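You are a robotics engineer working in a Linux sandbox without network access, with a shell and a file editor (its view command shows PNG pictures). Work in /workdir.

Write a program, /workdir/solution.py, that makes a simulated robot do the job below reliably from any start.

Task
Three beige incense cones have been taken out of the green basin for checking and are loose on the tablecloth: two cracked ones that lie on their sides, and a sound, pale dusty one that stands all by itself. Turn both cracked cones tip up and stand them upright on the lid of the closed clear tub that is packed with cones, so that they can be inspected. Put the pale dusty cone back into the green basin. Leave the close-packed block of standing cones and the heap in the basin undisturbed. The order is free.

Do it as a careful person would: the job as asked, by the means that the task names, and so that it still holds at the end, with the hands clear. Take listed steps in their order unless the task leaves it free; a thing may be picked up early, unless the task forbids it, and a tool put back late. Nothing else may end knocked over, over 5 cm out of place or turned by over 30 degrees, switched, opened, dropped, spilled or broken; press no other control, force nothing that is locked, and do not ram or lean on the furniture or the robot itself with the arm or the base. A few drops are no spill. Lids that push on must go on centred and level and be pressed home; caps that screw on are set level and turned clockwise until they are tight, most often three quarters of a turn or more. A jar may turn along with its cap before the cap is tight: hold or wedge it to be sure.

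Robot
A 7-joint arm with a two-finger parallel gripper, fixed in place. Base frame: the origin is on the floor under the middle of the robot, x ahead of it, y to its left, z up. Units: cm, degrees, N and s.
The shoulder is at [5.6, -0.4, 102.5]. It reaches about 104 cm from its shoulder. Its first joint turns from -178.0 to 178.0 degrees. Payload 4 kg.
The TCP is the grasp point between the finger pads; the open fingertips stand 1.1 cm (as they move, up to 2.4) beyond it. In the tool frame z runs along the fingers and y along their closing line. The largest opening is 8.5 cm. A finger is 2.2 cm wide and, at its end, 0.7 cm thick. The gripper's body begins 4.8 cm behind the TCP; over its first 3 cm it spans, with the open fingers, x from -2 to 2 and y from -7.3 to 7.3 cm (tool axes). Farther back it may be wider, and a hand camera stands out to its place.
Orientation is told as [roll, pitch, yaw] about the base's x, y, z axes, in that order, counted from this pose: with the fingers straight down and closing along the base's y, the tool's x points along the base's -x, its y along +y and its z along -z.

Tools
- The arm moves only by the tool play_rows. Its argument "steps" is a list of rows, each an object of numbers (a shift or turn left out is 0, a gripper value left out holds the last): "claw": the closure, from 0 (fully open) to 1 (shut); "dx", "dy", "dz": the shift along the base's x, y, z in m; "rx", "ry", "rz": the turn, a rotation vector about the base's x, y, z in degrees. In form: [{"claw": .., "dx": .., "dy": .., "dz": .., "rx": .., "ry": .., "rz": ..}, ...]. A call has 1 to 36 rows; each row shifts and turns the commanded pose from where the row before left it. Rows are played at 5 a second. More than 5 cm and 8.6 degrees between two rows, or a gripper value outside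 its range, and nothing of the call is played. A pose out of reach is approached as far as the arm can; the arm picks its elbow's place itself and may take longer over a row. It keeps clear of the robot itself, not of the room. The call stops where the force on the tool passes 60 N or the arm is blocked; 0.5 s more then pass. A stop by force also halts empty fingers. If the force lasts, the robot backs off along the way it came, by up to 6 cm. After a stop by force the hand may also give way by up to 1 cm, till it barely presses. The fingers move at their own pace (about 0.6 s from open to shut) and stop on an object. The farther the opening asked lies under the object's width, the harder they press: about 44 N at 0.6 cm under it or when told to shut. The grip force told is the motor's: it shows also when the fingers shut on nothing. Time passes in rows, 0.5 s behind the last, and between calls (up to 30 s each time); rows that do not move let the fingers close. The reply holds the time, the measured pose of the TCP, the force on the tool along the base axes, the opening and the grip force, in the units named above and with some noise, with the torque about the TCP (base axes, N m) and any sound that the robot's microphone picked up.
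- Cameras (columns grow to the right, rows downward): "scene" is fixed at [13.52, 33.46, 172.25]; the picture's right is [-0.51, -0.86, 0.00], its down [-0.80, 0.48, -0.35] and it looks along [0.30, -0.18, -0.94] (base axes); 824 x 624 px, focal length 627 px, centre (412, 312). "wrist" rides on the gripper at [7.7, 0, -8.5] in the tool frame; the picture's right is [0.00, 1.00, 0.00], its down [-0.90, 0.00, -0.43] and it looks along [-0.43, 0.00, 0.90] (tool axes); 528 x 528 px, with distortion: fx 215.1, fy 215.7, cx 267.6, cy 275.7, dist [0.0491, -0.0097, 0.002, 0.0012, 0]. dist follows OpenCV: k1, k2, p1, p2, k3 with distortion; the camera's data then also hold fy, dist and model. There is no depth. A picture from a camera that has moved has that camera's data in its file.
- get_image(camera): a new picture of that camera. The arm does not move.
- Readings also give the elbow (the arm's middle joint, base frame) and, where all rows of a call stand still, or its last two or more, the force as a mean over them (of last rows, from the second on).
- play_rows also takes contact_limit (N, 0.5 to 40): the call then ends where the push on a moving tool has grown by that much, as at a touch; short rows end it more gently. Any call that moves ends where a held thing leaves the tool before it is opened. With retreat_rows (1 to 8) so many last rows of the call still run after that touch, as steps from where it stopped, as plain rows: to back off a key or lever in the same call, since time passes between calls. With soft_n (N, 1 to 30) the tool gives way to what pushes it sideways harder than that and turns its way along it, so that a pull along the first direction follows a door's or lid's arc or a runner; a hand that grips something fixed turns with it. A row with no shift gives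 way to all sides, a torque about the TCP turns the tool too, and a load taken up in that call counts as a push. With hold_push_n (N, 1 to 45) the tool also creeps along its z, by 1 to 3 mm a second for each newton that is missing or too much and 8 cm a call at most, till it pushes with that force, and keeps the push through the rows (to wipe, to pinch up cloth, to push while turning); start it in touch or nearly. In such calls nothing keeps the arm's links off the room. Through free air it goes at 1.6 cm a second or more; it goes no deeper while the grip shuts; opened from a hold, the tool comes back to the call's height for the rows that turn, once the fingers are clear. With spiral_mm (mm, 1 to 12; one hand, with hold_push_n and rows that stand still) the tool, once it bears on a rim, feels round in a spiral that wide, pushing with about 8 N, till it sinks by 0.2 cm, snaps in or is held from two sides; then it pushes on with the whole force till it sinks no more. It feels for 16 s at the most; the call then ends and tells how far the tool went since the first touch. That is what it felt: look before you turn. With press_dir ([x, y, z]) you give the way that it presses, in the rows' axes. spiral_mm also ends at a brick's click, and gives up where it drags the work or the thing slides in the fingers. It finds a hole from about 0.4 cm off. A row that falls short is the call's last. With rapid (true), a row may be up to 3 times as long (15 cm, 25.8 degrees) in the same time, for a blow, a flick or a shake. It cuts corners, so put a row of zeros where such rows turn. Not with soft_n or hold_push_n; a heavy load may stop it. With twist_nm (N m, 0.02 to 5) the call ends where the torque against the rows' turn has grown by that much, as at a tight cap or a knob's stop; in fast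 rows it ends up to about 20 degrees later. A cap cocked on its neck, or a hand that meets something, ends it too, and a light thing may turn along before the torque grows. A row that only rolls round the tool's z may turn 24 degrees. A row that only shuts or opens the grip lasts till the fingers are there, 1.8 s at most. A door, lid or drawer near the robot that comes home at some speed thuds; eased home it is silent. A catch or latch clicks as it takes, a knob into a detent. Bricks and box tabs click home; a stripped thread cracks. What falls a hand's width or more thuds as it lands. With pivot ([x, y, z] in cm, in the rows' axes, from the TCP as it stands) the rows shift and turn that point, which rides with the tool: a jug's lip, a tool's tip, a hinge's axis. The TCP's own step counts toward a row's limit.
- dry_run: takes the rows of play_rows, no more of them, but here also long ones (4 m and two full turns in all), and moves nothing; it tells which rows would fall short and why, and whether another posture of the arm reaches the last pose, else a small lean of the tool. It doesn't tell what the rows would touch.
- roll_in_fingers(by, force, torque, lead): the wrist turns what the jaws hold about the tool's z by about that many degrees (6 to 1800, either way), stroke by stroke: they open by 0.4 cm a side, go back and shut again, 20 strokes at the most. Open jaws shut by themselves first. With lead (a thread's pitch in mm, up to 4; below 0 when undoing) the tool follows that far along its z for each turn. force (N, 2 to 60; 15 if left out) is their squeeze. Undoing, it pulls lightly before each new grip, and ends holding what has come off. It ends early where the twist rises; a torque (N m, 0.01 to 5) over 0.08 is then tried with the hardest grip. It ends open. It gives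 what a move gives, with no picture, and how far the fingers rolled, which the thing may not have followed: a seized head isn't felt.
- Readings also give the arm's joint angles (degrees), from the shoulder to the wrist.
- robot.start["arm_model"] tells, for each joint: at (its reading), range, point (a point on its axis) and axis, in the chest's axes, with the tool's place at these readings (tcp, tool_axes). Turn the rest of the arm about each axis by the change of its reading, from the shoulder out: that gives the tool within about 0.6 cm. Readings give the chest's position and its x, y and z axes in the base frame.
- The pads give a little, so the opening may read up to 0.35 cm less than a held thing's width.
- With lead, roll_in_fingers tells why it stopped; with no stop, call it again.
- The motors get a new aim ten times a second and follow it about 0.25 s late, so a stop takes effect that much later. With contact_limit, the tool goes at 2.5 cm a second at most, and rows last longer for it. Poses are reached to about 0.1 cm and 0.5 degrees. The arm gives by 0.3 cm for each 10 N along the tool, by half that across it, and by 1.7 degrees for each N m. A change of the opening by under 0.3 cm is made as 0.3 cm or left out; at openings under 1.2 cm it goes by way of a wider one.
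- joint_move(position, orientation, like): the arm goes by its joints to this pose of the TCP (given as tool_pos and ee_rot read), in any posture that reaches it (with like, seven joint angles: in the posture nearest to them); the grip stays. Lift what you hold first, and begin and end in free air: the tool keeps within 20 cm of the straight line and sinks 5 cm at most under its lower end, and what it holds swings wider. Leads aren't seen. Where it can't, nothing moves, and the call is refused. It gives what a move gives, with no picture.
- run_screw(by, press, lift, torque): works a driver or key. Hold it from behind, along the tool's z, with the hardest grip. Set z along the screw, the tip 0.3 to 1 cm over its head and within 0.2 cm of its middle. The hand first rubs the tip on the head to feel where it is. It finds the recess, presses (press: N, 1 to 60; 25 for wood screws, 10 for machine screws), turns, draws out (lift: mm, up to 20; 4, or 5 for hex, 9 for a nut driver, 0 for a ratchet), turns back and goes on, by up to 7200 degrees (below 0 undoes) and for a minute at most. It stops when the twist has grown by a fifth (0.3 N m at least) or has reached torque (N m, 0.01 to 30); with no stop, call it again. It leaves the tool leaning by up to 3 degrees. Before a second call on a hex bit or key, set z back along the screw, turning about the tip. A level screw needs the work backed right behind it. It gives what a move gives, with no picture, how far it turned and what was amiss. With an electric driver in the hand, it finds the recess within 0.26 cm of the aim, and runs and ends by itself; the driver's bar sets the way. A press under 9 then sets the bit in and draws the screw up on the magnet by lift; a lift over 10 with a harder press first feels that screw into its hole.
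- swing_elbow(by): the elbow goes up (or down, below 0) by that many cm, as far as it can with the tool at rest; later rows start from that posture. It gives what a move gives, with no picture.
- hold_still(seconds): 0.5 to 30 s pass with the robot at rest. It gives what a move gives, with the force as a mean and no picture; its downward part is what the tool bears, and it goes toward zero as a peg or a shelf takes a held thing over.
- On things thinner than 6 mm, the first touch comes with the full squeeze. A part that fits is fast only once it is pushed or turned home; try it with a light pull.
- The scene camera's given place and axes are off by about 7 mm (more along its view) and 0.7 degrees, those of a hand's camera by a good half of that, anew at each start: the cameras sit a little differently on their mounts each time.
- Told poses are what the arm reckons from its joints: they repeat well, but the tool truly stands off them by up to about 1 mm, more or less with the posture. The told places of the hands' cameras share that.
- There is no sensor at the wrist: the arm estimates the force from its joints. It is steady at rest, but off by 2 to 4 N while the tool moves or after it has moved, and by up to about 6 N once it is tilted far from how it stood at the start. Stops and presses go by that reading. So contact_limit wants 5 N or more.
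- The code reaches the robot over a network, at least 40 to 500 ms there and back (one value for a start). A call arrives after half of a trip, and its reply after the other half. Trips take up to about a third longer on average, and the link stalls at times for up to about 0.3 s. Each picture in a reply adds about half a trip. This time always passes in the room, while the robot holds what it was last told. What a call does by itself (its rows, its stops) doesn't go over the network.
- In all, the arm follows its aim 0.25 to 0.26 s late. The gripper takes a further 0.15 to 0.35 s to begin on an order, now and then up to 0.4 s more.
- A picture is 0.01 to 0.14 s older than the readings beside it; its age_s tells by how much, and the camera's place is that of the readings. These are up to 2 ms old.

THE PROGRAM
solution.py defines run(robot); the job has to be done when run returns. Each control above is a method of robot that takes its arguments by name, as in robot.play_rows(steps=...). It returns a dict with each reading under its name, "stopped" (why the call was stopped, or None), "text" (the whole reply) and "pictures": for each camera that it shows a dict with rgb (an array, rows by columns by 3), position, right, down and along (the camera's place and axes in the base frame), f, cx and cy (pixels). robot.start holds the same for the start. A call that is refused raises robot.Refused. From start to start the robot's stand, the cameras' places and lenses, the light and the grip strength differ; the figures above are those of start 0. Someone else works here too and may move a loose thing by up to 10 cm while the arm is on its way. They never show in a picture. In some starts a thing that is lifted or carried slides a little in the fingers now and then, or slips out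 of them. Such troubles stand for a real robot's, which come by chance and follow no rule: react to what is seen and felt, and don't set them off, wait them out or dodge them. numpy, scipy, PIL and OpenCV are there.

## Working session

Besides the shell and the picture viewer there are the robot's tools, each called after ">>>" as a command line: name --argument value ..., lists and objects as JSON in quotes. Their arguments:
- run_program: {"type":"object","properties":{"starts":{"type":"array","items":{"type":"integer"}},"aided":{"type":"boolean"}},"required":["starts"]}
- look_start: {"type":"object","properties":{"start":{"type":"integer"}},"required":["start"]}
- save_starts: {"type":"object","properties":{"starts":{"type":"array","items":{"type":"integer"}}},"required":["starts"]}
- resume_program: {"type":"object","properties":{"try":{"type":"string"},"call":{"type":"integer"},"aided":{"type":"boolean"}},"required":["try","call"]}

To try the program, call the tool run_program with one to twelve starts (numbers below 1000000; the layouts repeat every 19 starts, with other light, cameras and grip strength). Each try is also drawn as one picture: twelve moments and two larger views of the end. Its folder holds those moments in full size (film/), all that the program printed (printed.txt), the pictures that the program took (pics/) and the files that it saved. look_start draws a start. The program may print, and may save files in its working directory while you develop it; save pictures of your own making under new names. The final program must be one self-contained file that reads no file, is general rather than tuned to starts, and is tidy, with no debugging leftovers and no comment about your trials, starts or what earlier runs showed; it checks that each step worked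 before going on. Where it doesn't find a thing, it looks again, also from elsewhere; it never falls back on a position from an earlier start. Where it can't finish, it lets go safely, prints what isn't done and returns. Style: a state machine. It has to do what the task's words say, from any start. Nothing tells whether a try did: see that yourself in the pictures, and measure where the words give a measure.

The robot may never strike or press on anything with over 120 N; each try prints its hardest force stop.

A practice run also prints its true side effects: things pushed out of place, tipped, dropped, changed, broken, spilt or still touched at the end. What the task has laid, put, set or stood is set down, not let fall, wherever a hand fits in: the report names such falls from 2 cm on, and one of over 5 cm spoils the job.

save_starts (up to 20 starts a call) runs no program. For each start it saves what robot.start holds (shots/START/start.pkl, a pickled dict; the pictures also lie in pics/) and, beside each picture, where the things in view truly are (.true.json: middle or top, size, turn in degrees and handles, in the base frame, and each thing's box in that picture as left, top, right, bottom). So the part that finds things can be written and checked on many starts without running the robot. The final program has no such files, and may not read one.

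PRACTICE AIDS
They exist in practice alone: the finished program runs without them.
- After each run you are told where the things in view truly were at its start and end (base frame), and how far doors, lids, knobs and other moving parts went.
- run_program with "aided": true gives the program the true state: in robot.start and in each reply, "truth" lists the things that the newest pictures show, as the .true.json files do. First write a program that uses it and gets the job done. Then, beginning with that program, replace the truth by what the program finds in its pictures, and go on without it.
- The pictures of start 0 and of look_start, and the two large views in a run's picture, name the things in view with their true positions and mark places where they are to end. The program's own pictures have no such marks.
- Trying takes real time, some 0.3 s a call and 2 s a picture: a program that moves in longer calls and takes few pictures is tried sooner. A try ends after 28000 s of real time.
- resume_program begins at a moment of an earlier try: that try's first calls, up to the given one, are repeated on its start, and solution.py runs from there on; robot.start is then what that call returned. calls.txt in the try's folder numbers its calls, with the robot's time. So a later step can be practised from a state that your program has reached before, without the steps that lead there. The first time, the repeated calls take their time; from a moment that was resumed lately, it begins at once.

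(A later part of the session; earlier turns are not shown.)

>>> run_program --starts '[15,16,17,18,20,21,22,23,24,25,26,27]'

```text
start 15: the program ran to its end; ended at 194 s after 107 calls; force stops 0; side effects: none; picture: runs/010_start15/film.png
truly, at the start (base frame, cm): cracked cone middle [52.4, 16.8, 76.6], turned -44.0 degrees; tub lid middle [60.1, 6.4, 81.7], turned -45.0 degrees; cracked cone middle [52.5, 23.9, 76.6], turned -71.0 degrees; dusty cone middle [41.7, 20.5, 78.1], turned -45.0 degrees; basin middle [30.3, 38.9, 80.6], turned -45.0 degrees; incense cone middle [21.7, 42.4, 79.3], turned 100.0 degrees; incense cone middle [20.2, 43.8, 78.6], turned -86.0 degrees; incense cone middle [21.9, 44.4, 78.9], turned 53.0 degrees; incense cone middle [25.2, 42.6, 79.4], turned -43.0 degrees; incense cone middle [22.5, 39.9, 78.6], turned 93.0 degrees; incense cone middle [23.8, 47.6, 79.1], turned -21.0 degrees; incense cone middle [20.9, 41.3, 78.8], turned 16.0 degrees; incense cone middle [20.2, 42.6, 78.7], turned -40.0 degrees; incense cone middle [27.0, 44.3, 79.0], turned 15.0 degrees; incense cone middle [24.5, 36.8, 79.0], turned -152.0 degrees; incense cone middle [22.8, 43.7, 78.3], turned -123.0 degrees
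truly, at the end (base frame, cm): cracked cone middle [61.0, 3.9, 83.9], turned -31.0 degrees; tub lid middle [60.1, 6.4, 81.7], turned -45.0 degrees; cracked cone middle [57.0, 6.5, 83.9], turned -139.0 degrees; dusty cone middle [35.7, 33.3, 79.8], turned -105.0 degrees; basin middle [30.3, 38.9, 80.6], turned -45.0 degrees; incense cone middle [33.6, 29.4, 79.0], turned -105.0 degrees; incense cone middle [35.3, 30.7, 77.8], turned -174.0 degrees; incense cone middle [37.8, 32.8, 78.8], turned -106.0 degrees; incense cone middle [38.9, 34.7, 78.6], turned 59.0 degrees; broken cone middle [30.8, 27.7, 78.3], turned 89.0 degrees; incense cone middle [33.7, 30.0, 77.3], turned 144.0 degrees; incense cone middle [33.1, 32.5, 78.5], turned -154.0 degrees; incense cone middle [36.0, 32.4, 77.5], turned 18.0 degrees; incense cone middle [31.2, 29.1, 78.2], turned -149.0 degrees; broken cone middle [30.0, 29.1, 78.5], turned 35.0 degrees; incense cone middle [40.1, 35.6, 78.2], turned 96.0 degrees
Done: both cracked cones stand on the lid, and the dusty one is in the basin.

start 16: the program ran to its end; ended at 153 s after 106 calls; force stops 0; side effects: none; picture: runs/010_start16/film.png
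truly, at the start (base frame, cm): cracked cone middle [59.4, 16.8, 76.6], turned -44.0 degrees; tub lid middle [67.2, 6.4, 81.7], turned -45.0 degrees; cracked cone middle [59.5, 23.9, 76.6], turned -71.0 degrees; dusty cone middle [48.8, 20.5, 78.1], turned -45.0 degrees; basin middle [37.4, 38.9, 80.6], turned -45.0 degrees; incense cone middle [31.6, 36.8, 79.0], turned -152.0 degrees; incense cone middle [33.1, 32.7, 79.2], turned -112.0 degrees; incense cone middle [29.7, 32.1, 78.4], turned -165.0 degrees; incense cone middle [32.3, 33.2, 78.6], turned 149.0 degrees; broken cone middle [35.4, 32.8, 79.0], turned 26.0 degrees; incense cone middle [28.7, 42.4, 79.3], turned 100.0 degrees; incense cone middle [32.3, 42.6, 79.4], turned -43.0 degrees; incense cone middle [29.5, 39.9, 78.6], turned 93.0 degrees; incense cone middle [35.0, 36.3, 78.6], turned 164.0 degrees; incense cone middle [35.9, 38.1, 79.1], turned -34.0 degrees; incense cone middle [31.7, 34.1, 78.1], turned 162.0 degrees
truly, at the end (base frame, cm): cracked cone middle [67.8, 3.8, 83.9], turned -32.0 degrees; tub lid middle [67.2, 6.4, 81.7], turned -45.0 degrees; cracked cone middle [63.9, 6.3, 83.9], turned -140.0 degrees; dusty cone middle [42.0, 34.4, 80.9], turned -44.0 degrees; basin middle [37.4, 38.9, 80.6], turned -45.0 degrees; incense cone middle [40.6, 29.4, 79.0], turned -105.0 degrees; incense cone middle [42.3, 30.7, 77.8], turned -174.0 degrees; incense cone middle [44.9, 32.8, 78.8], turned -107.0 degrees; incense cone middle [46.0, 34.7, 78.6], turned 59.0 degrees; incense cone middle [45.3, 31.9, 77.4], turned -22.0 degrees; broken cone middle [37.9, 27.7, 78.3], turned 89.0 degrees; incense cone middle [40.8, 30.0, 77.3], turned 144.0 degrees; incense cone middle [40.2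, 32.5, 78.5], turned -154.0 degrees; incense cone middle [43.1, 32.4, 77.5], turned 21.0 degrees; incense cone middle [47.2, 34.8, 77.4], turned -7.0 degrees; incense cone middle [38.3, 29.1, 78.2], turned -149.0 degrees
Done: both cracked cones stand on the lid, and the dusty one is in the basin.

start 17: the program ran to its end; ended at 186 s after 108 calls; force stops 0; side effects: none; picture: runs/010_start17/film.png
truly, at the start (base frame, cm): cracked cone middle [52.4, 16.8, 76.6], turned -44.0 degrees; tub lid middle [60.1, 6.4, 81.7], turned -45.0 degrees; cracked cone middle [52.5, 23.9, 76.6], turned -71.0 degrees; dusty cone middle [41.7, 20.5, 78.1], turned -45.0 degrees; basin middle [30.3, 38.9, 80.6], turned -45.0 degrees; incense cone middle [57.4, 5.0, 78.3], turned 0.0 degrees; incense cone middle [58.7, 3.6, 78.3], turned 40.0 degrees; incense cone middle [56.0, 6.4, 78.3], turned -40.0 degrees; incense cone middle [60.1, 2.3, 78.3], turned 80.0 degrees; packed tub middle [60.1, 6.4, 78.9], turned -45.0 degrees; incense cone middle [58.7, 6.4, 78.3], turned 160.0 degrees; incense cone middle [60.1, 5.0, 78.3], turned -160.0 degrees; incense cone middle [57.4, 7.8, 78.3], turned 120.0 degrees; incense cone middle [61.5, 3.6, 78.3], turned -120.0 degrees; incense cone middle [60.1, 7.8, 78.3], turned -40.0 degrees; incense cone middle [61.5, 6.4, 78.3], turned 0.0 degrees
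truly, at the end (base frame, cm): cracked cone middle [60.8, 3.5, 83.9], turned -31.0 degrees; tub lid middle [60.1, 6.4, 81.7], turned -45.0 degrees; cracked cone middle [56.7, 6.3, 83.9], turned -139.0 degrees; dusty cone middle [32.8, 34.2, 80.9], turned -45.0 degrees; basin middle [30.3, 38.9, 80.6], turned -45.0 degrees; incense cone middle [33.6, 29.4, 79.0], turned -105.0 degrees; incense cone middle [36.5, 31.0, 77.7], turned 141.0 degrees; incense cone middle [35.3, 30.7, 77.8], turned -174.0 degrees; incense cone middle [37.8, 32.8, 78.8], turned -106.0 degrees; incense cone middle [38.9, 34.7, 78.6], turned 59.0 degrees; incense cone middle [38.2, 31.9, 77.4], turned -22.0 degrees; broken cone middle [30.8, 27.7, 78.3], turned 89.0 degrees; incense cone middle [33.7, 30.0, 77.3], turned 144.0 degrees; incense cone middle [33.1, 32.5, 78.5], turned -154.0 degrees; incense cone middle [36.0, 32.4, 77.5], turned 18.0 degrees; incense cone middle [40.1, 34.8, 77.4], turned -7.0 degrees
Done: both cracked cones stand on the lid, and the dusty one is in the basin.

start 18: the program ran to its end; ended at 168 s after 108 calls; force stops 0; side effects: none; picture: runs/010_start18/film.png
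truly, at the start (base frame, cm): cracked cone middle [52.4, 16.8, 76.6], turned -44.0 degrees; tub lid middle [60.1, 6.4, 81.7], turned -45.0 degrees; cracked cone middle [52.5, 23.9, 76.6], turned -71.0 degrees; dusty cone middle [41.7, 20.5, 78.1], turned -45.0 degrees; basin middle [30.3, 38.9, 80.6], turned -45.0 degrees; incense cone middle [33.6, 29.4, 79.0], turned -105.0 degrees; broken cone middle [30.8, 27.7, 78.3], turned 89.0 degrees; broken cone middle [30.0, 29.1, 78.5], turned 35.0 degrees; incense cone middle [28.7, 29.5, 78.8], turned 109.0 degrees; incense cone middle [31.2, 29.1, 78.2], turned -149.0 degrees; incense cone middle [29.1, 28.2, 77.9], turned 59.0 degrees; broken cone middle [29.5, 30.7, 78.5], turned -149.0 degrees; incense cone middle [33.1, 32.5, 78.5], turned -154.0 degrees; incense cone middle [35.3, 30.7, 77.8], turned -174.0 degrees; incense cone middle [36.5, 31.0, 77.7], turned 141.0 degrees; incense cone middle [33.7, 30.0, 77.3], turned 144.0 degrees
truly, at the end (base frame, cm): cracked cone middle [61.0, 3.7, 83.9], turned -31.0 degrees; tub lid middle [60.1, 6.4, 81.7], turned -45.0 degrees; cracked cone middle [56.8, 6.3, 83.9], turned -139.0 degrees; dusty cone middle [33.8, 34.9, 79.5], turned -84.0 degrees; basin middle [30.3, 38.9, 80.6], turned -45.0 degrees; incense cone middle [33.6, 29.4, 79.0], turned -105.0 degrees; incense cone middle [36.5, 31.0, 77.7], turned 141.0 degrees; incense cone middle [35.3, 30.7, 77.8], turned -174.0 degrees; incense cone middle [37.8, 32.8, 78.8], turned -106.0 degrees; incense cone middle [38.9, 34.7, 78.6], turned 59.0 degrees; incense cone middle [38.2, 31.9, 77.4], turned -22.0 degrees; broken cone middle [30.8, 27.7, 78.3], turned 89.0 degrees; incense cone middle [33.7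, 30.0, 77.3], turned 144.0 degrees; incense cone middle [33.1, 32.5, 78.5], turned -154.0 degrees; incense cone middle [36.0, 32.4, 77.5], turned 17.0 degrees; incense cone middle [40.1, 34.8, 77.4], turned -7.0 degrees
Done: both cracked cones stand on the lid, and the dusty one is in the basin.

start 20: the program ran to its end; ended at 161 s after 107 calls; force stops 0; side effects: none; picture: runs/010_start20/film.png
truly, at the start (base frame, cm): cracked cone middle [55.9, 20.3, 76.6], turned -44.0 degrees; tub lid middle [63.6, 9.9, 81.7], turned -45.0 degrees; cracked cone middle [56.0, 27.5, 76.6], turned -71.0 degrees; dusty cone middle [45.2, 24.1, 78.1], turned -45.0 degrees; basin middle [33.8, 42.5, 80.6], turned -45.0 degrees; incense cone middle [25.2, 45.9, 79.3], turned 100.0 degrees; incense cone middle [23.7, 47.4, 78.6], turned -86.0 degrees; incense cone middle [26.0, 43.5, 78.6], turned 93.0 degrees; incense cone middle [24.1, 40.4, 78.5], turned -104.0 degrees; incense cone middle [28.1, 40.3, 79.0], turned -152.0 degrees; incense cone middle [24.4, 44.9, 78.8], turned 16.0 degrees; incense cone middle [23.7, 46.2, 78.7], turned -40.0 degrees; incense cone middle [28.7, 46.1, 79.4], turned -43.0 degrees; incense cone middle [25.4, 48.0, 78.9], turned 53.0 degrees; incense cone middle [24.4, 41.6, 78.6], turned 106.0 degrees; incense cone middle [26.2, 35.6, 78.4], turned -165.0 degrees
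truly, at the end (base frame, cm): cracked cone middle [64.7, 7.5, 83.9], turned -28.0 degrees; tub lid middle [63.6, 10.0, 81.7], turned -45.0 degrees; cracked cone middle [60.5, 9.8, 83.9], turned -135.0 degrees; dusty cone middle [39.3, 37.0, 79.5], turned -119.0 degrees; basin middle [33.8, 42.5, 80.6], turned -45.0 degrees; incense cone middle [37.1, 33.0, 79.0], turned -105.0 degrees; incense cone middle [38.8, 34.2, 77.8], turned -174.0 degrees; incense cone middle [41.3, 36.3, 78.8], turned -106.0 degrees; incense cone middle [42.5, 38.2, 78.6], turned 59.0 degrees; broken cone middle [34.4, 31.3, 78.3], turned 89.0 degrees; incense cone middle [37.3, 33.5, 77.3], turned 144.0 degrees; incense cone middle [36.6, 36.0, 78.5], turned -154.0 degrees; incense cone middle [39.6, 36.0, 77.5], turned 18.0 degrees; incense cone middle [34.7, 32.6, 78.2], turned -149.0 degrees; incense cone middle [43.6, 39.1, 78.2], turned 96.0 degrees; broken cone middle [33.5, 32.6, 78.5], turned 35.0 degrees
Done: both cracked cones stand on the lid, and the dusty one is in the basin.

start 21: the program ran to its end; ended at 183 s after 106 calls; force stops 0; side effects: none; picture: runs/010_start21/film.png
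truly, at the start (base frame, cm): cracked cone middle [59.4, 16.8, 76.6], turned -44.0 degrees; tub lid middle [67.2, 6.4, 81.7], turned -45.0 degrees; cracked cone middle [59.6, 23.9, 76.6], turned -71.0 degrees; dusty cone middle [48.8, 20.5, 78.1], turned -45.0 degrees; basin middle [37.4, 38.9, 80.6], turned -45.0 degrees; broken cone middle [35.4, 32.8, 79.0], turned 26.0 degrees; incense cone middle [33.1, 32.7, 79.2], turned -112.0 degrees; incense cone middle [31.6, 36.8, 79.0], turned -152.0 degrees; incense cone middle [32.3, 33.2, 78.6], turned 149.0 degrees; incense cone middle [29.7, 32.1, 78.4], turned -165.0 degrees; broken cone middle [35.4, 31.8, 78.5], turned 130.0 degrees; incense cone middle [35.0, 36.3, 78.6], turned 164.0 degrees; incense cone middle [35.8, 29.5, 78.8], turned 109.0 degrees; incense cone middle [35.9, 38.1, 79.1], turned -34.0 degrees; incense cone middle [31.7, 34.1, 78.1], turned 162.0 degrees; broken cone middle [36.6, 30.7, 78.5], turned -149.0 degrees
truly, at the end (base frame, cm): cracked cone middle [67.9, 3.5, 83.9], turned -32.0 degrees; tub lid middle [67.2, 6.4, 81.7], turned -45.0 degrees; cracked cone middle [63.7, 6.0, 83.9], turned -140.0 degrees; dusty cone middle [43.1, 33.4, 79.5], turned -121.0 degrees; basin middle [37.4, 38.9, 80.6], turned -45.0 degrees; incense cone middle [40.6, 29.4, 79.0], turned -105.0 degrees; incense cone middle [42.3, 30.7, 77.8], turned -174.0 degrees; incense cone middle [44.9, 32.8, 78.8], turned -106.0 degrees; incense cone middle [46.0, 34.6, 78.6], turned 59.0 degrees; broken cone middle [37.9, 27.7, 78.3], turned 89.0 degrees; incense cone middle [40.8, 30.0, 77.3], turned 144.0 degrees; incense cone middle [40.2, 32.5, 78.5], turned -154.0 degrees; incense cone middle [43.1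, 32.4, 77.5], turned 18.0 degrees; incense cone middle [38.3, 29.0, 78.2], turned -149.0 degrees; broken cone middle [37.0, 29.1, 78.5], turned 35.0 degrees; incense cone middle [47.2, 35.6, 78.2], turned 96.0 degrees
Done: both cracked cones stand on the lid, and the dusty one is in the basin.

start 22: the program ran to its end; ended at 157 s after 107 calls; force stops 0; side effects: none; picture: runs/010_start22/film.png
truly, at the start (base frame, cm): cracked cone middle [52.4, 16.8, 76.6], turned -44.0 degrees; tub lid middle [60.1, 6.4, 81.7], turned -45.0 degrees; cracked cone middle [52.5, 23.9, 76.6], turned -71.0 degrees; dusty cone middle [41.7, 20.5, 78.1], turned -45.0 degrees; basin middle [30.3, 38.9, 80.6], turned -45.0 degrees; incense cone middle [28.7, 29.5, 78.8], turned 109.0 degrees; broken cone middle [28.4, 32.8, 79.0], turned 26.0 degrees; incense cone middle [26.0, 32.7, 79.2], turned -112.0 degrees; incense cone middle [22.6, 32.1, 78.4], turned -165.0 degrees; broken cone middle [30.0, 29.1, 78.5], turned 35.0 degrees; broken cone middle [28.3, 31.8, 78.5], turned 130.0 degrees; incense cone middle [25.2, 33.2, 78.6], turned 149.0 degrees; broken cone middle [29.5, 30.7, 78.5], turned -149.0 degrees; broken cone middle [30.8, 27.7, 78.3], turned 89.0 degrees; incense cone middle [29.1, 28.2, 77.9], turned 59.0 degrees; incense cone middle [24.5, 36.8, 79.0], turned -152.0 degrees
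truly, at the end (base frame, cm): cracked cone middle [60.7, 3.6, 83.9], turned -33.0 degrees; tub lid middle [60.1, 6.4, 81.7], turned -45.0 degrees; cracked cone middle [57.0, 6.5, 83.9], turned -139.0 degrees; dusty cone middle [35.3, 33.1, 79.8], turned -31.0 degrees; basin middle [30.3, 38.9, 80.6], turned -45.0 degrees; incense cone middle [33.6, 29.4, 79.0], turned -105.0 degrees; incense cone middle [36.5, 31.0, 77.7], turned 141.0 degrees; incense cone middle [35.3, 30.7, 77.8], turned -174.0 degrees; incense cone middle [37.8, 32.8, 78.8], turned -106.0 degrees; incense cone middle [38.9, 34.7, 78.6], turned 59.0 degrees; incense cone middle [38.2, 31.9, 77.4], turned -22.0 degrees; broken cone middle [30.8, 27.7, 78.3], turned 89.0 degrees; incense cone middle [33.7, 30.0, 77.3], turned 144.0 degrees; incense cone middle [33.1, 32.5, 78.5], turned -154.0 degrees; incense cone middle [36.0, 32.4, 77.5], turned 18.0 degrees; incense cone middle [40.1, 34.8, 77.4], turned -7.0 degrees
Done: both cracked cones stand on the lid, and the dusty one is in the basin.

start 23: the program ran to its end; ended at 190 s after 110 calls; force stops 0; side effects: none; picture: runs/010_start23/film.png
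truly, at the start (base frame, cm): cracked cone middle [55.9, 13.3, 76.6], turned -44.0 degrees; tub lid middle [63.6, 2.9, 81.7], turned -45.0 degrees; cracked cone middle [56.0, 20.4, 76.6], turned -71.0 degrees; dusty cone middle [45.2, 17.0, 78.1], turned -45.0 degrees; basin middle [33.8, 35.4, 80.6], turned -45.0 degrees; broken cone middle [34.4, 24.2, 78.3], turned 89.0 degrees; incense cone middle [37.1, 25.9, 79.0], turned -105.0 degrees; broken cone middle [33.5, 25.6, 78.5], turned 35.0 degrees; incense cone middle [32.2, 26.0, 78.8], turned 109.0 degrees; incense cone middle [34.7, 25.5, 78.2], turned -149.0 degrees; incense cone middle [32.7, 24.7, 77.9], turned 59.0 degrees; broken cone middle [33.0, 27.2, 78.5], turned -149.0 degrees; broken cone middle [31.9, 29.3, 79.0], turned 26.0 degrees; incense cone middle [36.6, 29.0, 78.5], turned -154.0 degrees; broken cone middle [31.8, 28.3, 78.5], turned 130.0 degrees; incense cone middle [29.5, 29.1, 79.2], turned -112.0 degrees
truly, at the end (base frame, cm): cracked cone middle [63.9, -0.4, 83.9], turned -37.0 degrees; tub lid middle [63.6, 2.9, 81.7], turned -45.0 degrees; cracked cone middle [60.2, 2.5, 83.9], turned -143.0 degrees; dusty cone middle [36.4, 30.6, 80.9], turned -42.0 degrees; basin middle [33.8, 35.4, 80.6], turned -45.0 degrees; incense cone middle [37.1, 25.9, 79.0], turned -105.0 degrees; incense cone middle [40.1, 27.5, 77.7], turned 141.0 degrees; incense cone middle [38.8, 27.2, 77.8], turned -174.0 degrees; incense cone middle [41.3, 29.3, 78.8], turned -106.0 degrees; incense cone middle [42.5, 31.1, 78.6], turned 59.0 degrees; incense cone middle [41.7, 28.4, 77.4], turned -22.0 degrees; broken cone middle [34.4, 24.2, 78.3], turned 89.0 degrees; incense cone middle [37.3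, 26.4, 77.3], turned 144.0 degrees; incense cone middle [36.6, 29.0, 78.5], turned -154.0 degrees; incense cone middle [39.6, 28.9, 77.5], turned 18.0 degrees; incense cone middle [43.7, 31.3, 77.4], turned -7.0 degrees
Done: both cracked cones stand on the lid, and the dusty one is in the basin.

start 24: the program ran to its end; ended at 158 s after 107 calls; force stops 0; side effects: none; picture: runs/010_start24/film.png
truly, at the start (base frame, cm): cracked cone middle [55.9, 20.3, 76.6], turned -44.0 degrees; tub lid middle [63.6, 9.9, 81.7], turned -45.0 degrees; cracked cone middle [56.0, 27.5, 76.6], turned -71.0 degrees; dusty cone middle [45.3, 24.0, 78.1], turned -45.0 degrees; basin middle [33.9, 42.5, 80.6], turned -45.0 degrees; incense cone middle [37.1, 32.9, 79.0], turned -105.0 degrees; broken cone middle [34.4, 31.3, 78.3], turned 89.0 degrees; broken cone middle [33.5, 32.6, 78.5], turned 35.0 degrees; incense cone middle [38.8, 34.2, 77.8], turned -174.0 degrees; incense cone middle [40.1, 34.6, 77.7], turned 141.0 degrees; incense cone middle [34.7, 32.6, 78.2], turned -149.0 degrees; incense cone middle [59.5, 9.9, 78.3], turned -40.0 degrees; incense cone middle [37.3, 33.5, 77.3], turned 144.0 degrees; incense cone middle [36.6, 36.0, 78.5], turned -154.0 degrees; incense cone middle [32.7, 31.7, 77.9], turned 59.0 degrees; incense cone middle [41.3, 36.3, 78.8], turned -106.0 degrees
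truly, at the end (base frame, cm): cracked cone middle [64.6, 7.3, 83.9], turned -24.0 degrees; tub lid middle [63.6, 9.9, 81.7], turned -45.0 degrees; cracked cone middle [60.6, 9.7, 83.9], turned -135.0 degrees; dusty cone middle [39.0, 36.9, 79.9], turned -79.0 degrees; basin middle [33.9, 42.5, 80.6], turned -45.0 degrees; incense cone middle [37.1, 32.9, 79.0], turned -105.0 degrees; incense cone middle [40.1, 34.6, 77.7], turned 141.0 degrees; incense cone middle [38.8, 34.2, 77.8], turned -174.0 degrees; incense cone middle [41.3, 36.3, 78.8], turned -106.0 degrees; incense cone middle [42.5, 38.2, 78.6], turned 59.0 degrees; incense cone middle [41.8, 35.4, 77.4], turned -22.0 degrees; broken cone middle [34.4, 31.3, 78.3], turned 89.0 degrees; incense cone middle [37.3, 33.5, 77.3], turned 144.0 degrees; incense cone middle [36.6, 36.0, 78.5], turned -154.0 degrees; incense cone middle [39.6, 35.9, 77.5], turned 18.0 degrees; incense cone middle [43.7, 38.4, 77.4], turned -7.0 degrees
Done: both cracked cones stand on the lid, and the dusty one is in the basin.

start 25: the program ran to its end; ended at 178 s after 106 calls; force stops 0; side effects: none; picture: runs/010_start25/film.png
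truly, at the start (base frame, cm): cracked cone middle [59.4, 16.8, 76.6], turned -44.0 degrees; tub lid middle [67.2, 6.4, 81.7], turned -45.0 degrees; cracked cone middle [59.5, 23.9, 76.6], turned -71.0 degrees; dusty cone middle [48.8, 20.5, 78.1], turned -45.0 degrees; basin middle [37.4, 38.9, 80.6], turned -45.0 degrees; incense cone middle [29.7, 32.1, 78.4], turned -165.0 degrees; incense cone middle [35.7, 29.5, 78.8], turned 109.0 degrees; incense cone middle [33.1, 32.7, 79.2], turned -112.0 degrees; incense cone middle [32.3, 33.2, 78.6], turned 149.0 degrees; broken cone middle [35.4, 32.8, 79.0], turned 26.0 degrees; broken cone middle [37.0, 29.1, 78.5], turned 35.0 degrees; broken cone middle [35.4, 31.8, 78.5], turned 130.0 degrees; incense cone middle [36.2, 28.2, 77.9], turned 59.0 degrees; broken cone middle [36.6, 30.7, 78.5], turned -149.0 degrees; incense cone middle [32.5, 29.4, 77.5], turned -119.0 degrees; broken cone middle [37.9, 27.7, 78.3], turned 89.0 degrees
truly, at the end (base frame, cm): cracked cone middle [68.0, 3.8, 83.9], turned -34.0 degrees; tub lid middle [67.2, 6.4, 81.7], turned -45.0 degrees; cracked cone middle [64.0, 6.4, 83.9], turned -140.0 degrees; dusty cone middle [42.3, 33.3, 80.0], turned -59.0 degrees; basin middle [37.4, 38.9, 80.6], turned -45.0 degrees; incense cone middle [40.6, 29.4, 79.0], turned -105.0 degrees; incense cone middle [43.6, 31.0, 77.7], turned 141.0 degrees; incense cone middle [42.3, 30.7, 77.8], turned -174.0 degrees; incense cone middle [44.9, 32.8, 78.8], turned -106.0 degrees; incense cone middle [46.0, 34.7, 78.6], turned 59.0 degrees; incense cone middle [45.3, 31.9, 77.4], turned -22.0 degrees; broken cone middle [37.9, 27.7, 78.3], turned 89.0 degrees; incense cone middle [40.8, 30.0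, 77.3], turned 144.0 degrees; incense cone middle [40.2, 32.5, 78.5], turned -154.0 degrees; incense cone middle [43.1, 32.4, 77.5], turned 18.0 degrees; incense cone middle [47.2, 34.8, 77.4], turned -7.0 degrees
Done: both cracked cones stand on the lid, and the dusty one is in the basin.

start 26: the program ran to its end; ended at 201 s after 111 calls; force stops 0; side effects: none; picture: runs/010_start26/film.png
truly, at the start (base frame, cm): cracked cone middle [52.4, 16.8, 76.6], turned -44.0 degrees; tub lid middle [60.1, 6.4, 81.7], turned -45.0 degrees; cracked cone middle [52.5, 23.9, 76.6], turned -71.0 degrees; dusty cone middle [41.7, 20.5, 78.1], turned -45.0 degrees; basin middle [30.3, 38.9, 80.6], turned -45.0 degrees; incense cone middle [56.0, 6.4, 78.3], turned -40.0 degrees; incense cone middle [57.4, 7.7, 78.3], turned 120.0 degrees; incense cone middle [57.4, 5.0, 78.3], turned 0.0 degrees; packed tub middle [60.1, 6.4, 78.9], turned -45.0 degrees; incense cone middle [58.7, 9.1, 78.3], turned -80.0 degrees; incense cone middle [58.7, 6.4, 78.3], turned 160.0 degrees; incense cone middle [58.7, 3.6, 78.3], turned 40.0 degrees; incense cone middle [60.1, 7.7, 78.3], turned -40.0 degrees; incense cone middle [60.1, 10.5, 78.3], turned 80.0 degrees; incense cone middle [60.1, 5.0, 78.3], turned -160.0 degrees; incense cone middle [61.5, 9.1, 78.3], turned 120.0 degrees
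truly, at the end (base frame, cm): cracked cone middle [61.3, 3.7, 83.9], turned -30.0 degrees; tub lid middle [60.1, 6.4, 81.7], turned -45.0 degrees; cracked cone middle [57.4, 6.3, 83.9], turned -141.0 degrees; dusty cone middle [35.6, 33.2, 79.8], turned -116.0 degrees; basin middle [30.3, 38.9, 80.6], turned -45.0 degrees; incense cone middle [33.6, 29.4, 79.0], turned -105.0 degrees; incense cone middle [36.5, 31.0, 77.7], turned 141.0 degrees; incense cone middle [35.3, 30.7, 77.8], turned -174.0 degrees; incense cone middle [37.8, 32.8, 78.8], turned -106.0 degrees; incense cone middle [38.9, 34.6, 78.6], turned 59.0 degrees; incense cone middle [38.2, 31.9, 77.4], turned -22.0 degrees; broken cone middle [30.8, 27.7, 78.3], turned 89.0 degrees; incense cone middle [33.7, 30.0, 77.3], turned 144.0 degrees; incense cone middle [33.1, 32.5, 78.5], turned -154.0 degrees; incense cone middle [36.0, 32.4, 77.5], turned 18.0 degrees; incense cone middle [31.2, 29.0, 78.2], turned -149.0 degrees
truly, parts that move: scale tare button slides from 0 (shut) to 2 (open) mm: -0 at the start, -0 to -0 on the way, -0 at the end
Done: both cracked cones stand on the lid, and the dusty one is in the basin.

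start 27: the program ran to its end; ended at 150 s after 107 calls; force stops 0; side effects: none; picture: runs/010_start27/film.png
truly, at the start (base frame, cm): cracked cone middle [55.9, 13.3, 76.6], turned -44.0 degrees; tub lid middle [63.6, 2.9, 81.7], turned -45.0 degrees; cracked cone middle [56.0, 20.4, 76.6], turned -71.0 degrees; dusty cone middle [45.2, 17.0, 78.1], turned -45.0 degrees; basin middle [33.8, 35.4, 80.6], turned -45.0 degrees; incense cone middle [26.2, 28.5, 78.4], turned -165.0 degrees; incense cone middle [28.1, 33.3, 79.0], turned -152.0 degrees; incense cone middle [29.5, 29.1, 79.2], turned -112.0 degrees; incense cone middle [28.8, 29.7, 78.6], turned 149.0 degrees; broken cone middle [31.9, 29.3, 79.0], turned 26.0 degrees; incense cone middle [28.2, 30.6, 78.1], turned 162.0 degrees; incense cone middle [24.1, 33.3, 78.5], turned -104.0 degrees; incense cone middle [25.2, 38.8, 79.3], turned 100.0 degrees; incense cone middle [27.4, 33.7, 78.0], turned 116.0 degrees; incense cone middle [26.0, 36.4, 78.6], turned 93.0 degrees; incense cone middle [31.5, 32.7, 78.6], turned 164.0 degrees
truly, at the end (base frame, cm): cracked cone middle [64.3, 0.1, 83.9], turned -35.0 degrees; tub lid middle [63.6, 2.9, 81.7], turned -45.0 degrees; cracked cone middle [60.2, 2.8, 83.9], turned -143.0 degrees; dusty cone middle [36.7, 31.0, 79.4], turned -88.0 degrees; basin middle [33.8, 35.4, 80.6], turned -45.0 degrees; incense cone middle [37.1, 25.9, 79.0], turned -105.0 degrees; incense cone middle [40.1, 27.5, 77.7], turned 141.0 degrees; incense cone middle [38.8, 27.2, 77.8], turned -174.0 degrees; incense cone middle [41.3, 29.3, 78.8], turned -106.0 degrees; incense cone middle [42.5, 31.1, 78.6], turned 59.0 degrees; incense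 cone middle [41.7, 28.4, 77.4], turned -22.0 degrees; broken cone middle [34.4, 24.2, 78.3], turned 89.0 degrees; incense cone middle [37.3, 26.4, 77.3], turned 144.0 degrees; incense cone middle [36.6, 29.0, 78.5], turned -154.0 degrees; incense cone middle [39.6, 28.9, 77.5], turned 16.0 degrees; incense cone middle [43.7, 31.3, 77.4], turned -7.0 degrees
Done: both cracked cones stand on the lid, and the dusty one is in the basin.
```

```bash
cd /workdir && python3 summ.py 010 2>&1 | cut -c1-260 | head -120; cat summ.py; cat dev/trace.py; cat build.sh; ls runs/010_start26
```

```text
010_start15 nominal
    table 76.08 gaps g1.32 g1.8 g1.55 | held [('0.05', '2.3'), ('0.07', '4.0')] | max mis 0.05
010_start16 nominal
    table 76.01 gaps g1.36 g1.68 g1.48 | held [('0.06', '4.1'), ('0.07', '8.6')] | max mis 0.05
010_start17 nominal
    table 75.99 gaps g1.36 g1.72 g1.52 | held [('0.08', '0.6'), ('0.09', '4.2')] | max mis 0.06
010_start18 nominal
    table 75.98 gaps g1.36 g1.75 g1.5 | held [('0.06', '3.6'), ('0.06', '5.3')] | max mis 0.07
010_start20 nominal
    table 75.99 gaps g1.36 g1.72 g1.56 | held [('0.05', '5.5'), ('0.04', '4.7')] | max mis 0.08
010_start21 nominal
    table 75.98 gaps g1.35 g1.81 g1.57 | held [('0.05', '0.4'), ('0.07', '7.9')] | max mis 0.06
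010_start22 nominal
    table 75.93 gaps g1.36 g1.72 g1.48 | held [('0.15', '4.8'), ('0.06', '5.3')] | max mis 0.05
010_start23 nominal
    table 75.94 gaps g1.37 g1.67 g1.48 | held [('0.11', '2.9'), ('0.09', '12.5')] | max mis 0.09
010_start24 nominal
    table 75.92 gaps g1.36 p1.29 g1.73 t1.63 g1.5 | held [('0.03', '1.0'), ('0.03', '5.6')] | max mis 0.06
010_start25 nominal
    table 76.04 gaps g1.32 g1.73 g1.49 | held [('0.05', '3.4'), ('0.08', '6.0')] | max mis 0.05
010_start26 find find find survey choose scan_heap choose approach grasp put_back look choose approach grasp turn_up stand look choose approach grasp turn_up stand look choose finish
    table 75.99 gaps g1.37 g1.79 g1.57 t1.37 | held [('0.04', '4.2'), ('0.04', '7.2')] | max mis 0.06
010_start27 nominal
    table 75.88 gaps g1.4 g1.73 g1.56 | held [('0.09', '0.9'), ('0.06', '8.4')] | max mis 0.07
import sys,glob,re,os
for d in sorted(sum((glob.glob(f'/workdir/runs/{a}*') for a in sys.argv[1:]),[])):
    f=d+'/trace.txt' if os.path.exists(d+'/trace.txt') else d+'/printed.txt'
    T=open(f).read().split('\n')
    st=[l[3:] for l in T if l.startswith('== ')]
    nominal='find survey choose scan_heap choose approach grasp put_back look choose approach grasp turn_up stand look choose approach grasp turn_up stand look choose finish'
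    print(os.path.basename(d),'nominal' if ' '.join(st)==nominal else ' '.join(st))
    gaps=[];tag=''
    for l in T:
        if l.startswith('== '): tag=l[3:]
        m=re.search(r'gap ([\d.]+) \[',l)
        if m and tag in('grasp','put_back','turn_up','stand','lay_aside') and float(m[1])<2.4:
            if tag=='grasp' and (not gaps or gaps[-1][0]!='grasp'): gaps.append(['grasp',m[1]])
            if abs(float(m[1])-float(gaps[-1][1]))>.07: gaps.append([tag,m[1]])
            elif tag!='grasp' and gaps[-1][0]=='grasp': gaps[-1][0]='g'
        if l and l[0] not in ' =' and not l.startswith('Done'): print('    >',l[:200])
    print('    table',re.search(r'table ([\d.]+)','\n'.join(T))[1],'gaps',' '.join(a[0]+b for a,b in gaps),'| held',[(m[1],m[2]) for m in re.finditer(r'mis=([\d.]+) world.*lean ([\d.]+)','\n'.join(T))],'| max mis',max(re.findall(r'mis=([\d.]+) y','\n'.join(T)),default=None))


# ================================================================ development only
import pickle, time, traceback
np.set_printoptions(precision=2, suppress=True, linewidth=200)
import builtins
_lines = []
def print(*a):
    t = ' '.join(str(x) for x in a); _lines.append(t)
    if t[:1] not in ' =': builtins.print(t)
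NAMES = ('cracked cone', 'dusty cone', 'tub lid', 'basin')
def brief(c):
    return f"{'D' if c.dusty else 'c'}{c.middle} az={None if c.standing else round(c.azimuth)} R={c.radius:.2f} L={c.length:.2f} mis={c.misfit:.2f} y={c.yellowness:.3f}"
class Proxy:
    def __init__(s, r): s.r = r; s.start = r.start; s.Refused = r.Refused; s.log = [('start', 'start', {}, r.start)]; s.tag = ''; s.seen = {}
    def __getattr__(s, name):
        def call(**kw):
            try: rep = getattr(s.r, name)(**kw)
            except s.Refused as e:
                s.log.append((s.tag, name, kw, {'refused': str(e)})); print('   REFUSED', name, e); raise
            s.log.append((s.tag, name, kw, rep)); n = len(s.log) - 1
            if name == 'get_image':
                t = [f"{t['name'][0]}{t['centre']}t{t['tilt']}" for t in rep.get('truth', []) if t['name'] in NAMES]
                print(f'  {n} pic', kw['camera'], ' '.join(t))
            elif name == 'dry_run': print(f'  {n} dry', rep['text'][:150].replace('\n', ' '))
            else: print(f'  {n}', name[:4], len(kw.get('steps', [])), rep['clock'], rep['tool_pos'], rep['ee_rot'], 'F', rep['force'], 'gap', rep['finger_gap'], np.round(rep['joint angles']).astype(int).tolist(), (rep['stopped'] or '')[:70])
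            return rep
        return call
_fit_held = fit_held
def fit_held(view, held, pose):
    c = _fit_held(view, held, pose); w = c.out_of(pose)
    print('   held was', held.base, held.axis, 'now', c.base, c.axis, f'mis={c.misfit:.2f} world', w.middle, 'lean', round(angle_between(w.axis, UP), 1)); return c
def run(robot):
    proxy = Proxy(robot); job = Job(proxy)
    def traced(name):
        method = getattr(job, name)
        def go():
            proxy.tag = name; print('==', name); t0 = time.process_time()
            state = method()
            if name in ('survey', 'look', 'search'):
                r = job.room; print('   table', round(r.table, 2), 'basin', r.basin, 'lid', r.lid.middle, r.lid.yaw, round(r.lid.score, 2), 'cpu', round(time.process_time() - t0, 1), *(job.hand.mounts.values() if name == 'survey' else []))
                for c in r.cones: print('    ', brief(c))
            if name in ('choose', 'approach') and job.target is not None: print('    ', brief(job.target), job.grip)
            if name == 'scan_heap': print('    hollow', job.hollow)
            return state
        setattr(job, name, go)
    for s in State: traced(s.name.lower())
    try: job.run()
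    except Exception: traceback.print_exc(); print(traceback.format_exc())
    finally:
        open('trace.txt', 'w').write('\n'.join(_lines))
        if not getattr(robot, 'fake', False): pickle.dump([(t, n, kw, {**r, 'pictures': {c: {k: v for k, v in p.items() if k != 'rgb'} for c, p in r.get('pictures', {}).items()}}) for t, n, kw, r in proxy.log], open('log.pkl', 'wb'))
#!/bin/bash
cd /workdir
cat src/p[0-9]_*.py > final.py
if [ "$1" = dev ]; then cat final.py dev/trace.py > solution.py; else cp final.py solution.py; fi
python3 -c "import ast;ast.parse(open('/workdir/solution.py').read())" && wc -l solution.py
calls.txt
film
film.png
pics
printed.txt
solution.py
trace.txt
```

View /workdir/runs/010_start26/film.png

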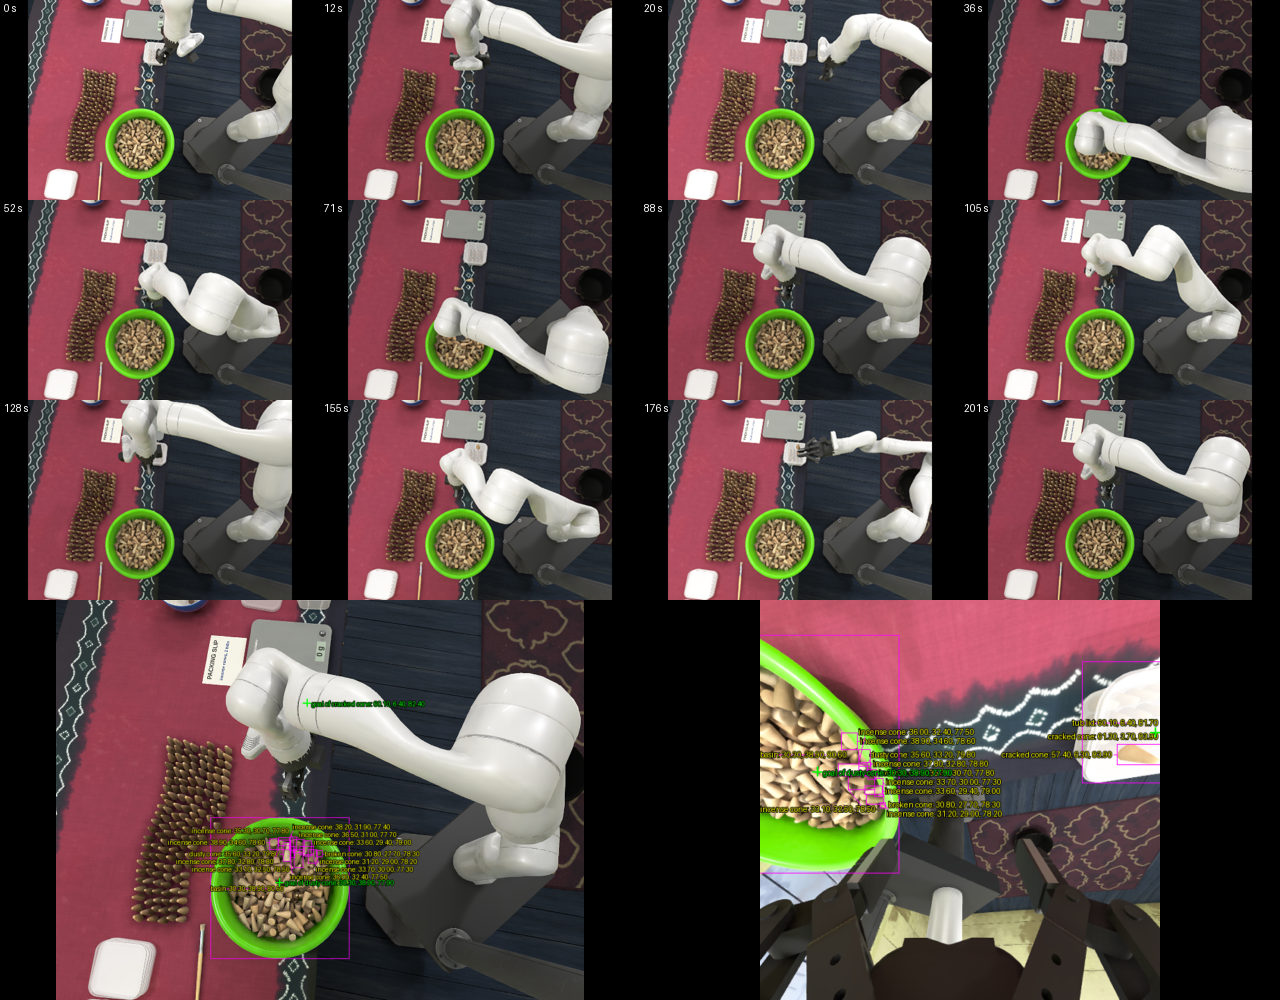

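```bash
cd /workdir && for d in runs/00[789]_* runs/010_*; do f=$d/trace.txt; [ -f $f ] || f=$d/printed.txt; echo -n "$(basename $d) "; grep -A3 -m1 "table .* basin" $f | tail -3 | sed 's/ R=.*//' | tr -d '\n' | tr -s ' '; echo; done; grep -rh -i "left the\|leaves\|slip" runs/*/printed.txt runs/*/trace.txt runs/*/calls.txt 2>/dev/null | sort | uniq -c | head; cat runs/010_start26/trace.txt | cut -c1-210 | tail -45
```

```text
007_start0  c[55.88 20.35 76.74] az=-133 D[45.15 17.05 78.08] az=None c[55.88 13.4 76.81] az=46
008_start1  D[45.2 23.99 77.82] az=None c[55.98 27.33 76.49] az=-134 c[55.98 20.34 76.57] az=46
008_start2  D[48.76 20.49 78.05] az=None c[59.54 23.82 76.61] az=-134 c[59.57 16.83 76.67] az=46
008_start3  c[52.4 23.89 76.61] az=-134 D[41.65 20.63 77.91] az=None c[52.4 16.98 76.69] az=46
008_start4  D[45.1 17.04 77.98] az=None c[56. 13.39 76.76] az=46 c[55.94 20.36 76.67] az=-134
008_start5  D[45.12 24.1 78.06] az=None c[55.85 27.4 76.64] az=-133 c[55.93 20.5 76.71] az=47
008_start8  D[45.18 17.02 78.17] az=None c[55.92 20.33 76.77] az=-133 c[55.95 13.39 76.84] az=46
009_start10  D[48.72 20.51 77.96] az=None c[59.44 16.88 76.65] az=46 c[59.42 23.83 76.59] az=-133
009_start11  c[52.38 23.81 76.56] az=-134 c[52.37 16.82 76.63] az=46 D[41.63 20.48 77.89] az=None
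009_start12  c[56.02 20.34 76.53] az=-134 c[55.99 13.36 76.6 ] az=46 D[45.3 17.03 77.84] az=None
009_start13  c[55.92 27.35 76.56] az=-133 c[55.93 20.37 76.63] az=47 D[45.21 24.02 77.96] az=None
009_start14  c[59.48 23.9 76.61] az=-133 D[48.78 20.61 77.99] az=None c[59.46 16.94 76.69] az=46
009_start6  D[48.76 20.52 77.97] az=None c[59.44 23.78 76.6 ] az=-133 c[59.45 16.89 76.68] az=46
009_start7  c[52.37 23.81 76.61] az=-133 D[41.62 20.49 77.96] az=None c[52.39 16.85 76.68] az=46
009_start9  D[45.24 24.08 77.97] az=None c[55.95 27.34 76.61] az=-134 c[55.92 20.4 76.68] az=46
010_start15  c[52.37 23.91 76.67] az=-134 D[41.57 20.62 77.98] az=None c[52.38 16.91 76.74] az=46
010_start16  c[59.48 23.83 76.59] az=-133 c[59.47 16.87 76.65] az=46 D[48.79 20.54 77.95] az=None
010_start17  D[41.73 20.51 77.96] az=None c[52.5 23.8 76.61] az=-134 c[52.55 16.85 76.68] az=46
010_start18  c[52.48 23.89 76.57] az=-134 D[41.72 20.6 77.97] az=None c[52.47 16.9 76.63] az=46
010_start20  D[45.31 24.23 77.94] az=None c[56.08 27.55 76.58] az=-133 c[56.06 20.53 76.64] az=46
010_start21  D[48.68 20.56 77.95] az=None c[59.5 23.84 76.59] az=-134 c[59.54 16.89 76.67] az=46
010_start22  c[52.37 23.88 76.52] az=-134 c[52.36 16.87 76.59] az=46 D[41.6 20.57 77.86] az=None
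010_start23  D[45.24 17.02 77.87] az=None c[56.01 13.42 76.64] az=46 c[55.95 20.27 76.55] az=-134
010_start24  c[55.93 27.35 76.51] az=-133 D[45.18 24.04 77.89] az=None c[55.94 20.38 76.58] az=46
010_start25  c[59.45 23.94 76.62] az=-134 D[48.69 20.6 77.98] az=None c[59.45 16.93 76.69] az=46
010_start26  c[52.5 23.9 76.57] az=-134 c[52.52 16.89 76.65] az=46 D[41.69 20.59 77.9 ] az=None
010_start27  D[45.39 17.03 77.81] az=None c[56.09 20.38 76.47] az=-133 c[56.14 13.41 76.54] az=47
      1 move 34.8 [55.67, 13.09, 81.85] [-0.3, -22.0, -134.5] F [1.9, -0.7, -2.0] gap 0.0 35.5 [23.5, 55.2, 7.6, 65.4, 3.5, 79.5, 26.1] stopped in row 1: the held thing left the tool; the commanded pose is now the measured one []
== approach
  81 play 1 140.3 [43.78, 20.51, 95.34] [-0.3, -8.2, -146.0] F [-0.1, 0.0, 0.4] gap 3.84 [28, 27, -1, 89, 1, 72, 5] 
  82 play 23 146.2 [52.1, 23.54, 82.97] [-0.1, -5.1, 46.5] F [-0.5, 0.6, 1.1] gap 3.84 [49, 43, 38, 96, -36, 49, -130] 
  83 pic wrist 
  84 play 1 148.1 [52.15, 23.54, 81.51] [0.0, -4.9, 47.0] F [-0.8, 0.2, 0.6] gap 3.84 [48, 44, 36, 96, -37, 48, -128] 
  85 play 5 150.0 [52.42, 23.78, 79.28] [0.0, -4.9, 47.0] F [-0.4, -0.5, 0.8] gap 3.84 [47, 46, 35, 96, -39, 45, -127] 
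  86 pic wrist 
     c[52.5  23.87 76.57] az=-133 R=0.90 L=3.72 mis=0.04 y=0.057 Grip(azimuth=-133.16324211892962, tilt=5, gap=3.8, serves=True)
== grasp
  87 play 1 151.9 [52.4, 23.78, 79.12] [0.0, -5.0, 46.5] F [-0.6, -0.2, 0.4] gap 3.84 [47, 47, 35, 96, -39, 45, -128] 
  88 play 10 154.6 [52.45, 23.85, 78.36] [0.0, -4.9, 46.5] F [-0.5, -0.6, 1.5] gap 3.84 [47, 47, 34, 96, -40, 44, -127] stopped in row 9: the force on the tool changed by as much as was aske
  89 play 1 155.9 [52.48, 23.7, 78.58] [0.0, -5.0, 47.0] F [-0.2, -0.2, 1.2] gap 3.84 [47, 47, 34, 96, -40, 44, -127] 
  90 play 1 157.4 [52.48, 23.71, 78.6] [0.0, -5.0, 47.0] F [-0.3, -0.1, 0.8] gap 1.57 [47, 47, 34, 96, -40, 44, -127] 
  91 play 4 159.1 [52.36, 23.7, 80.04] [0.0, -5.0, 47.0] F [0.3, 0.4, -0.3] gap 1.57 [48, 46, 35, 96, -38, 46, -128] 
== turn_up
  92 dry every row is in reach
  93 play 36 167.5 [53.77, 20.04, 80.01] [0.2, -5.1, -136.0] F [-1.0, 0.2, 1.0] gap 1.37 [20, 47, -7, 84, 9, 54, 14] 
  94 play 3 169.0 [54.05, 19.9, 80.06] [-0.2, -5.1, -120.7] F [-0.6, 0.4, 0.6] gap 1.37 [18, 47, -11, 84, 13, 54, 26] 
  95 play 19 173.8 [56.35, 4.88, 86.17] [-3.2, 85.9, -124.5] F [1.8, 0.2, -0.8] gap 1.37 [-76, 108, -78, 109, 19, 24, 93] 
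  96 play 1 174.8 [56.36, 5.01, 85.76] [-1.5, 86.4, -122.3] F [1.9, -0.7, -0.2] gap 1.37 [-76, 108, -78, 108, 20, 24, 94] 
== stand
  97 pic wrist 
   held was [-1.81  0.    1.88] [1.   0.   0.08] now [-2.19 -0.31  1.68] [1.   0.1  0.02] mis=0.04 world [57.12  6.53 85.31] lean 7.2
  98 play 1 176.5 [56.59, 4.96, 85.48] [4.1, 85.8, -117.2] F [2.6, -0.8, -0.9] gap 1.37 [-76, 108, -78, 108, 20, 24, 94] 
  99 play 14 179.3 [56.66, 4.96, 84.6] [-1.4, 86.2, -122.7] F [3.3, -1.0, 0.5] gap 1.37 [-76, 110, -78, 107, 20, 24, 94] stopped in row 10: the force on the tool changed by as much as was ask
  100 play 1 180.9 [56.66, 4.96, 84.61] [-1.7, 85.9, -122.7] F [3.2, -0.7, -0.4] gap 2.88 [-76, 109, -78, 107, 20, 25, 94] 
  101 play 5 182.8 [54.35, 1.1, 85.66] [-1.1, 85.9, -122.2] F [4.2, -0.9, -0.9] gap 2.88 [-82, 108, -78, 107, 19, 31, 94] 
  102 play 4 184.6 [54.34, 1.2, 93.68] [-1.6, 85.9, -122.6] F [2.6, -1.3, -1.1] gap 2.88 [-81, 99, -84, 111, 15, 28, 87] 
== look
  103 play 12 188.6 [50.39, 17.05, 99.9] [0.2, -0.2, -121.0] F [0.1, 0.3, 0.3] gap 2.88 [-6, 32, -44, 82, 23, 76, 19] 
  104 play 1 191.0 [50.41, 17.14, 100.08] [-0.2, -0.1, -120.7] F [0.0, 0.5, 0.0] gap 8.51 [-6, 32, -45, 82, 22, 76, 19] 
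  105 join 0 194.0 [50.32, 17.18, 99.98] [0.1, 0.1, -103.8] F [-0.8, 0.9, 1.1] gap 8.51 [20, 25, -2, 83, 1, 72, 55] 
  106 play 4 195.7 [55.79, 10.97, 95.84] [-0.3, -14.0, -109.9] F [-0.4, 0.6, 1.1] gap 8.51 [21, 38, 4, 71, 9, 80, 50] 
  107 pic wrist 
  108 play 5 198.1 [45.95, 7.27, 91.6] [0.4, 15.8, -131.1] F [-0.9, 0.0, -0.1] gap 8.51 [0, 16, -2, 118, -18, 37, 61] 
  109 pic wrist 
  110 play 5 200.5 [43.84, 20.53, 95.48] [-0.1, -8.2, -145.7] F [0.3, 0.9, 0.6] gap 8.51 [40, 27, 16, 89, -6, 72, 12] 
  111 pic wrist 
   table 75.99 basin [30.46 38.73 75.99] lid [60.08  6.59 82.09] 45.0 0.64 cpu 1.1
     c[57.53  6.23 83.96] az=None R=0.93 L=3.75 mis=0.02 y=0.066
     c[61.39  3.6  83.98] az=None R=1.00 L=3.77 mis=0.02 y=0.064
== choose
     c[52.5  23.87 76.57] az=-133 R=0.90 L=3.72 mis=0.04 y=0.057 Grip(azimuth=-133.16324211892962, tilt=5, gap=3.8, serves=True)
== finish
Done: both cracked cones stand on the lid, and the dusty one is in the basin.
```

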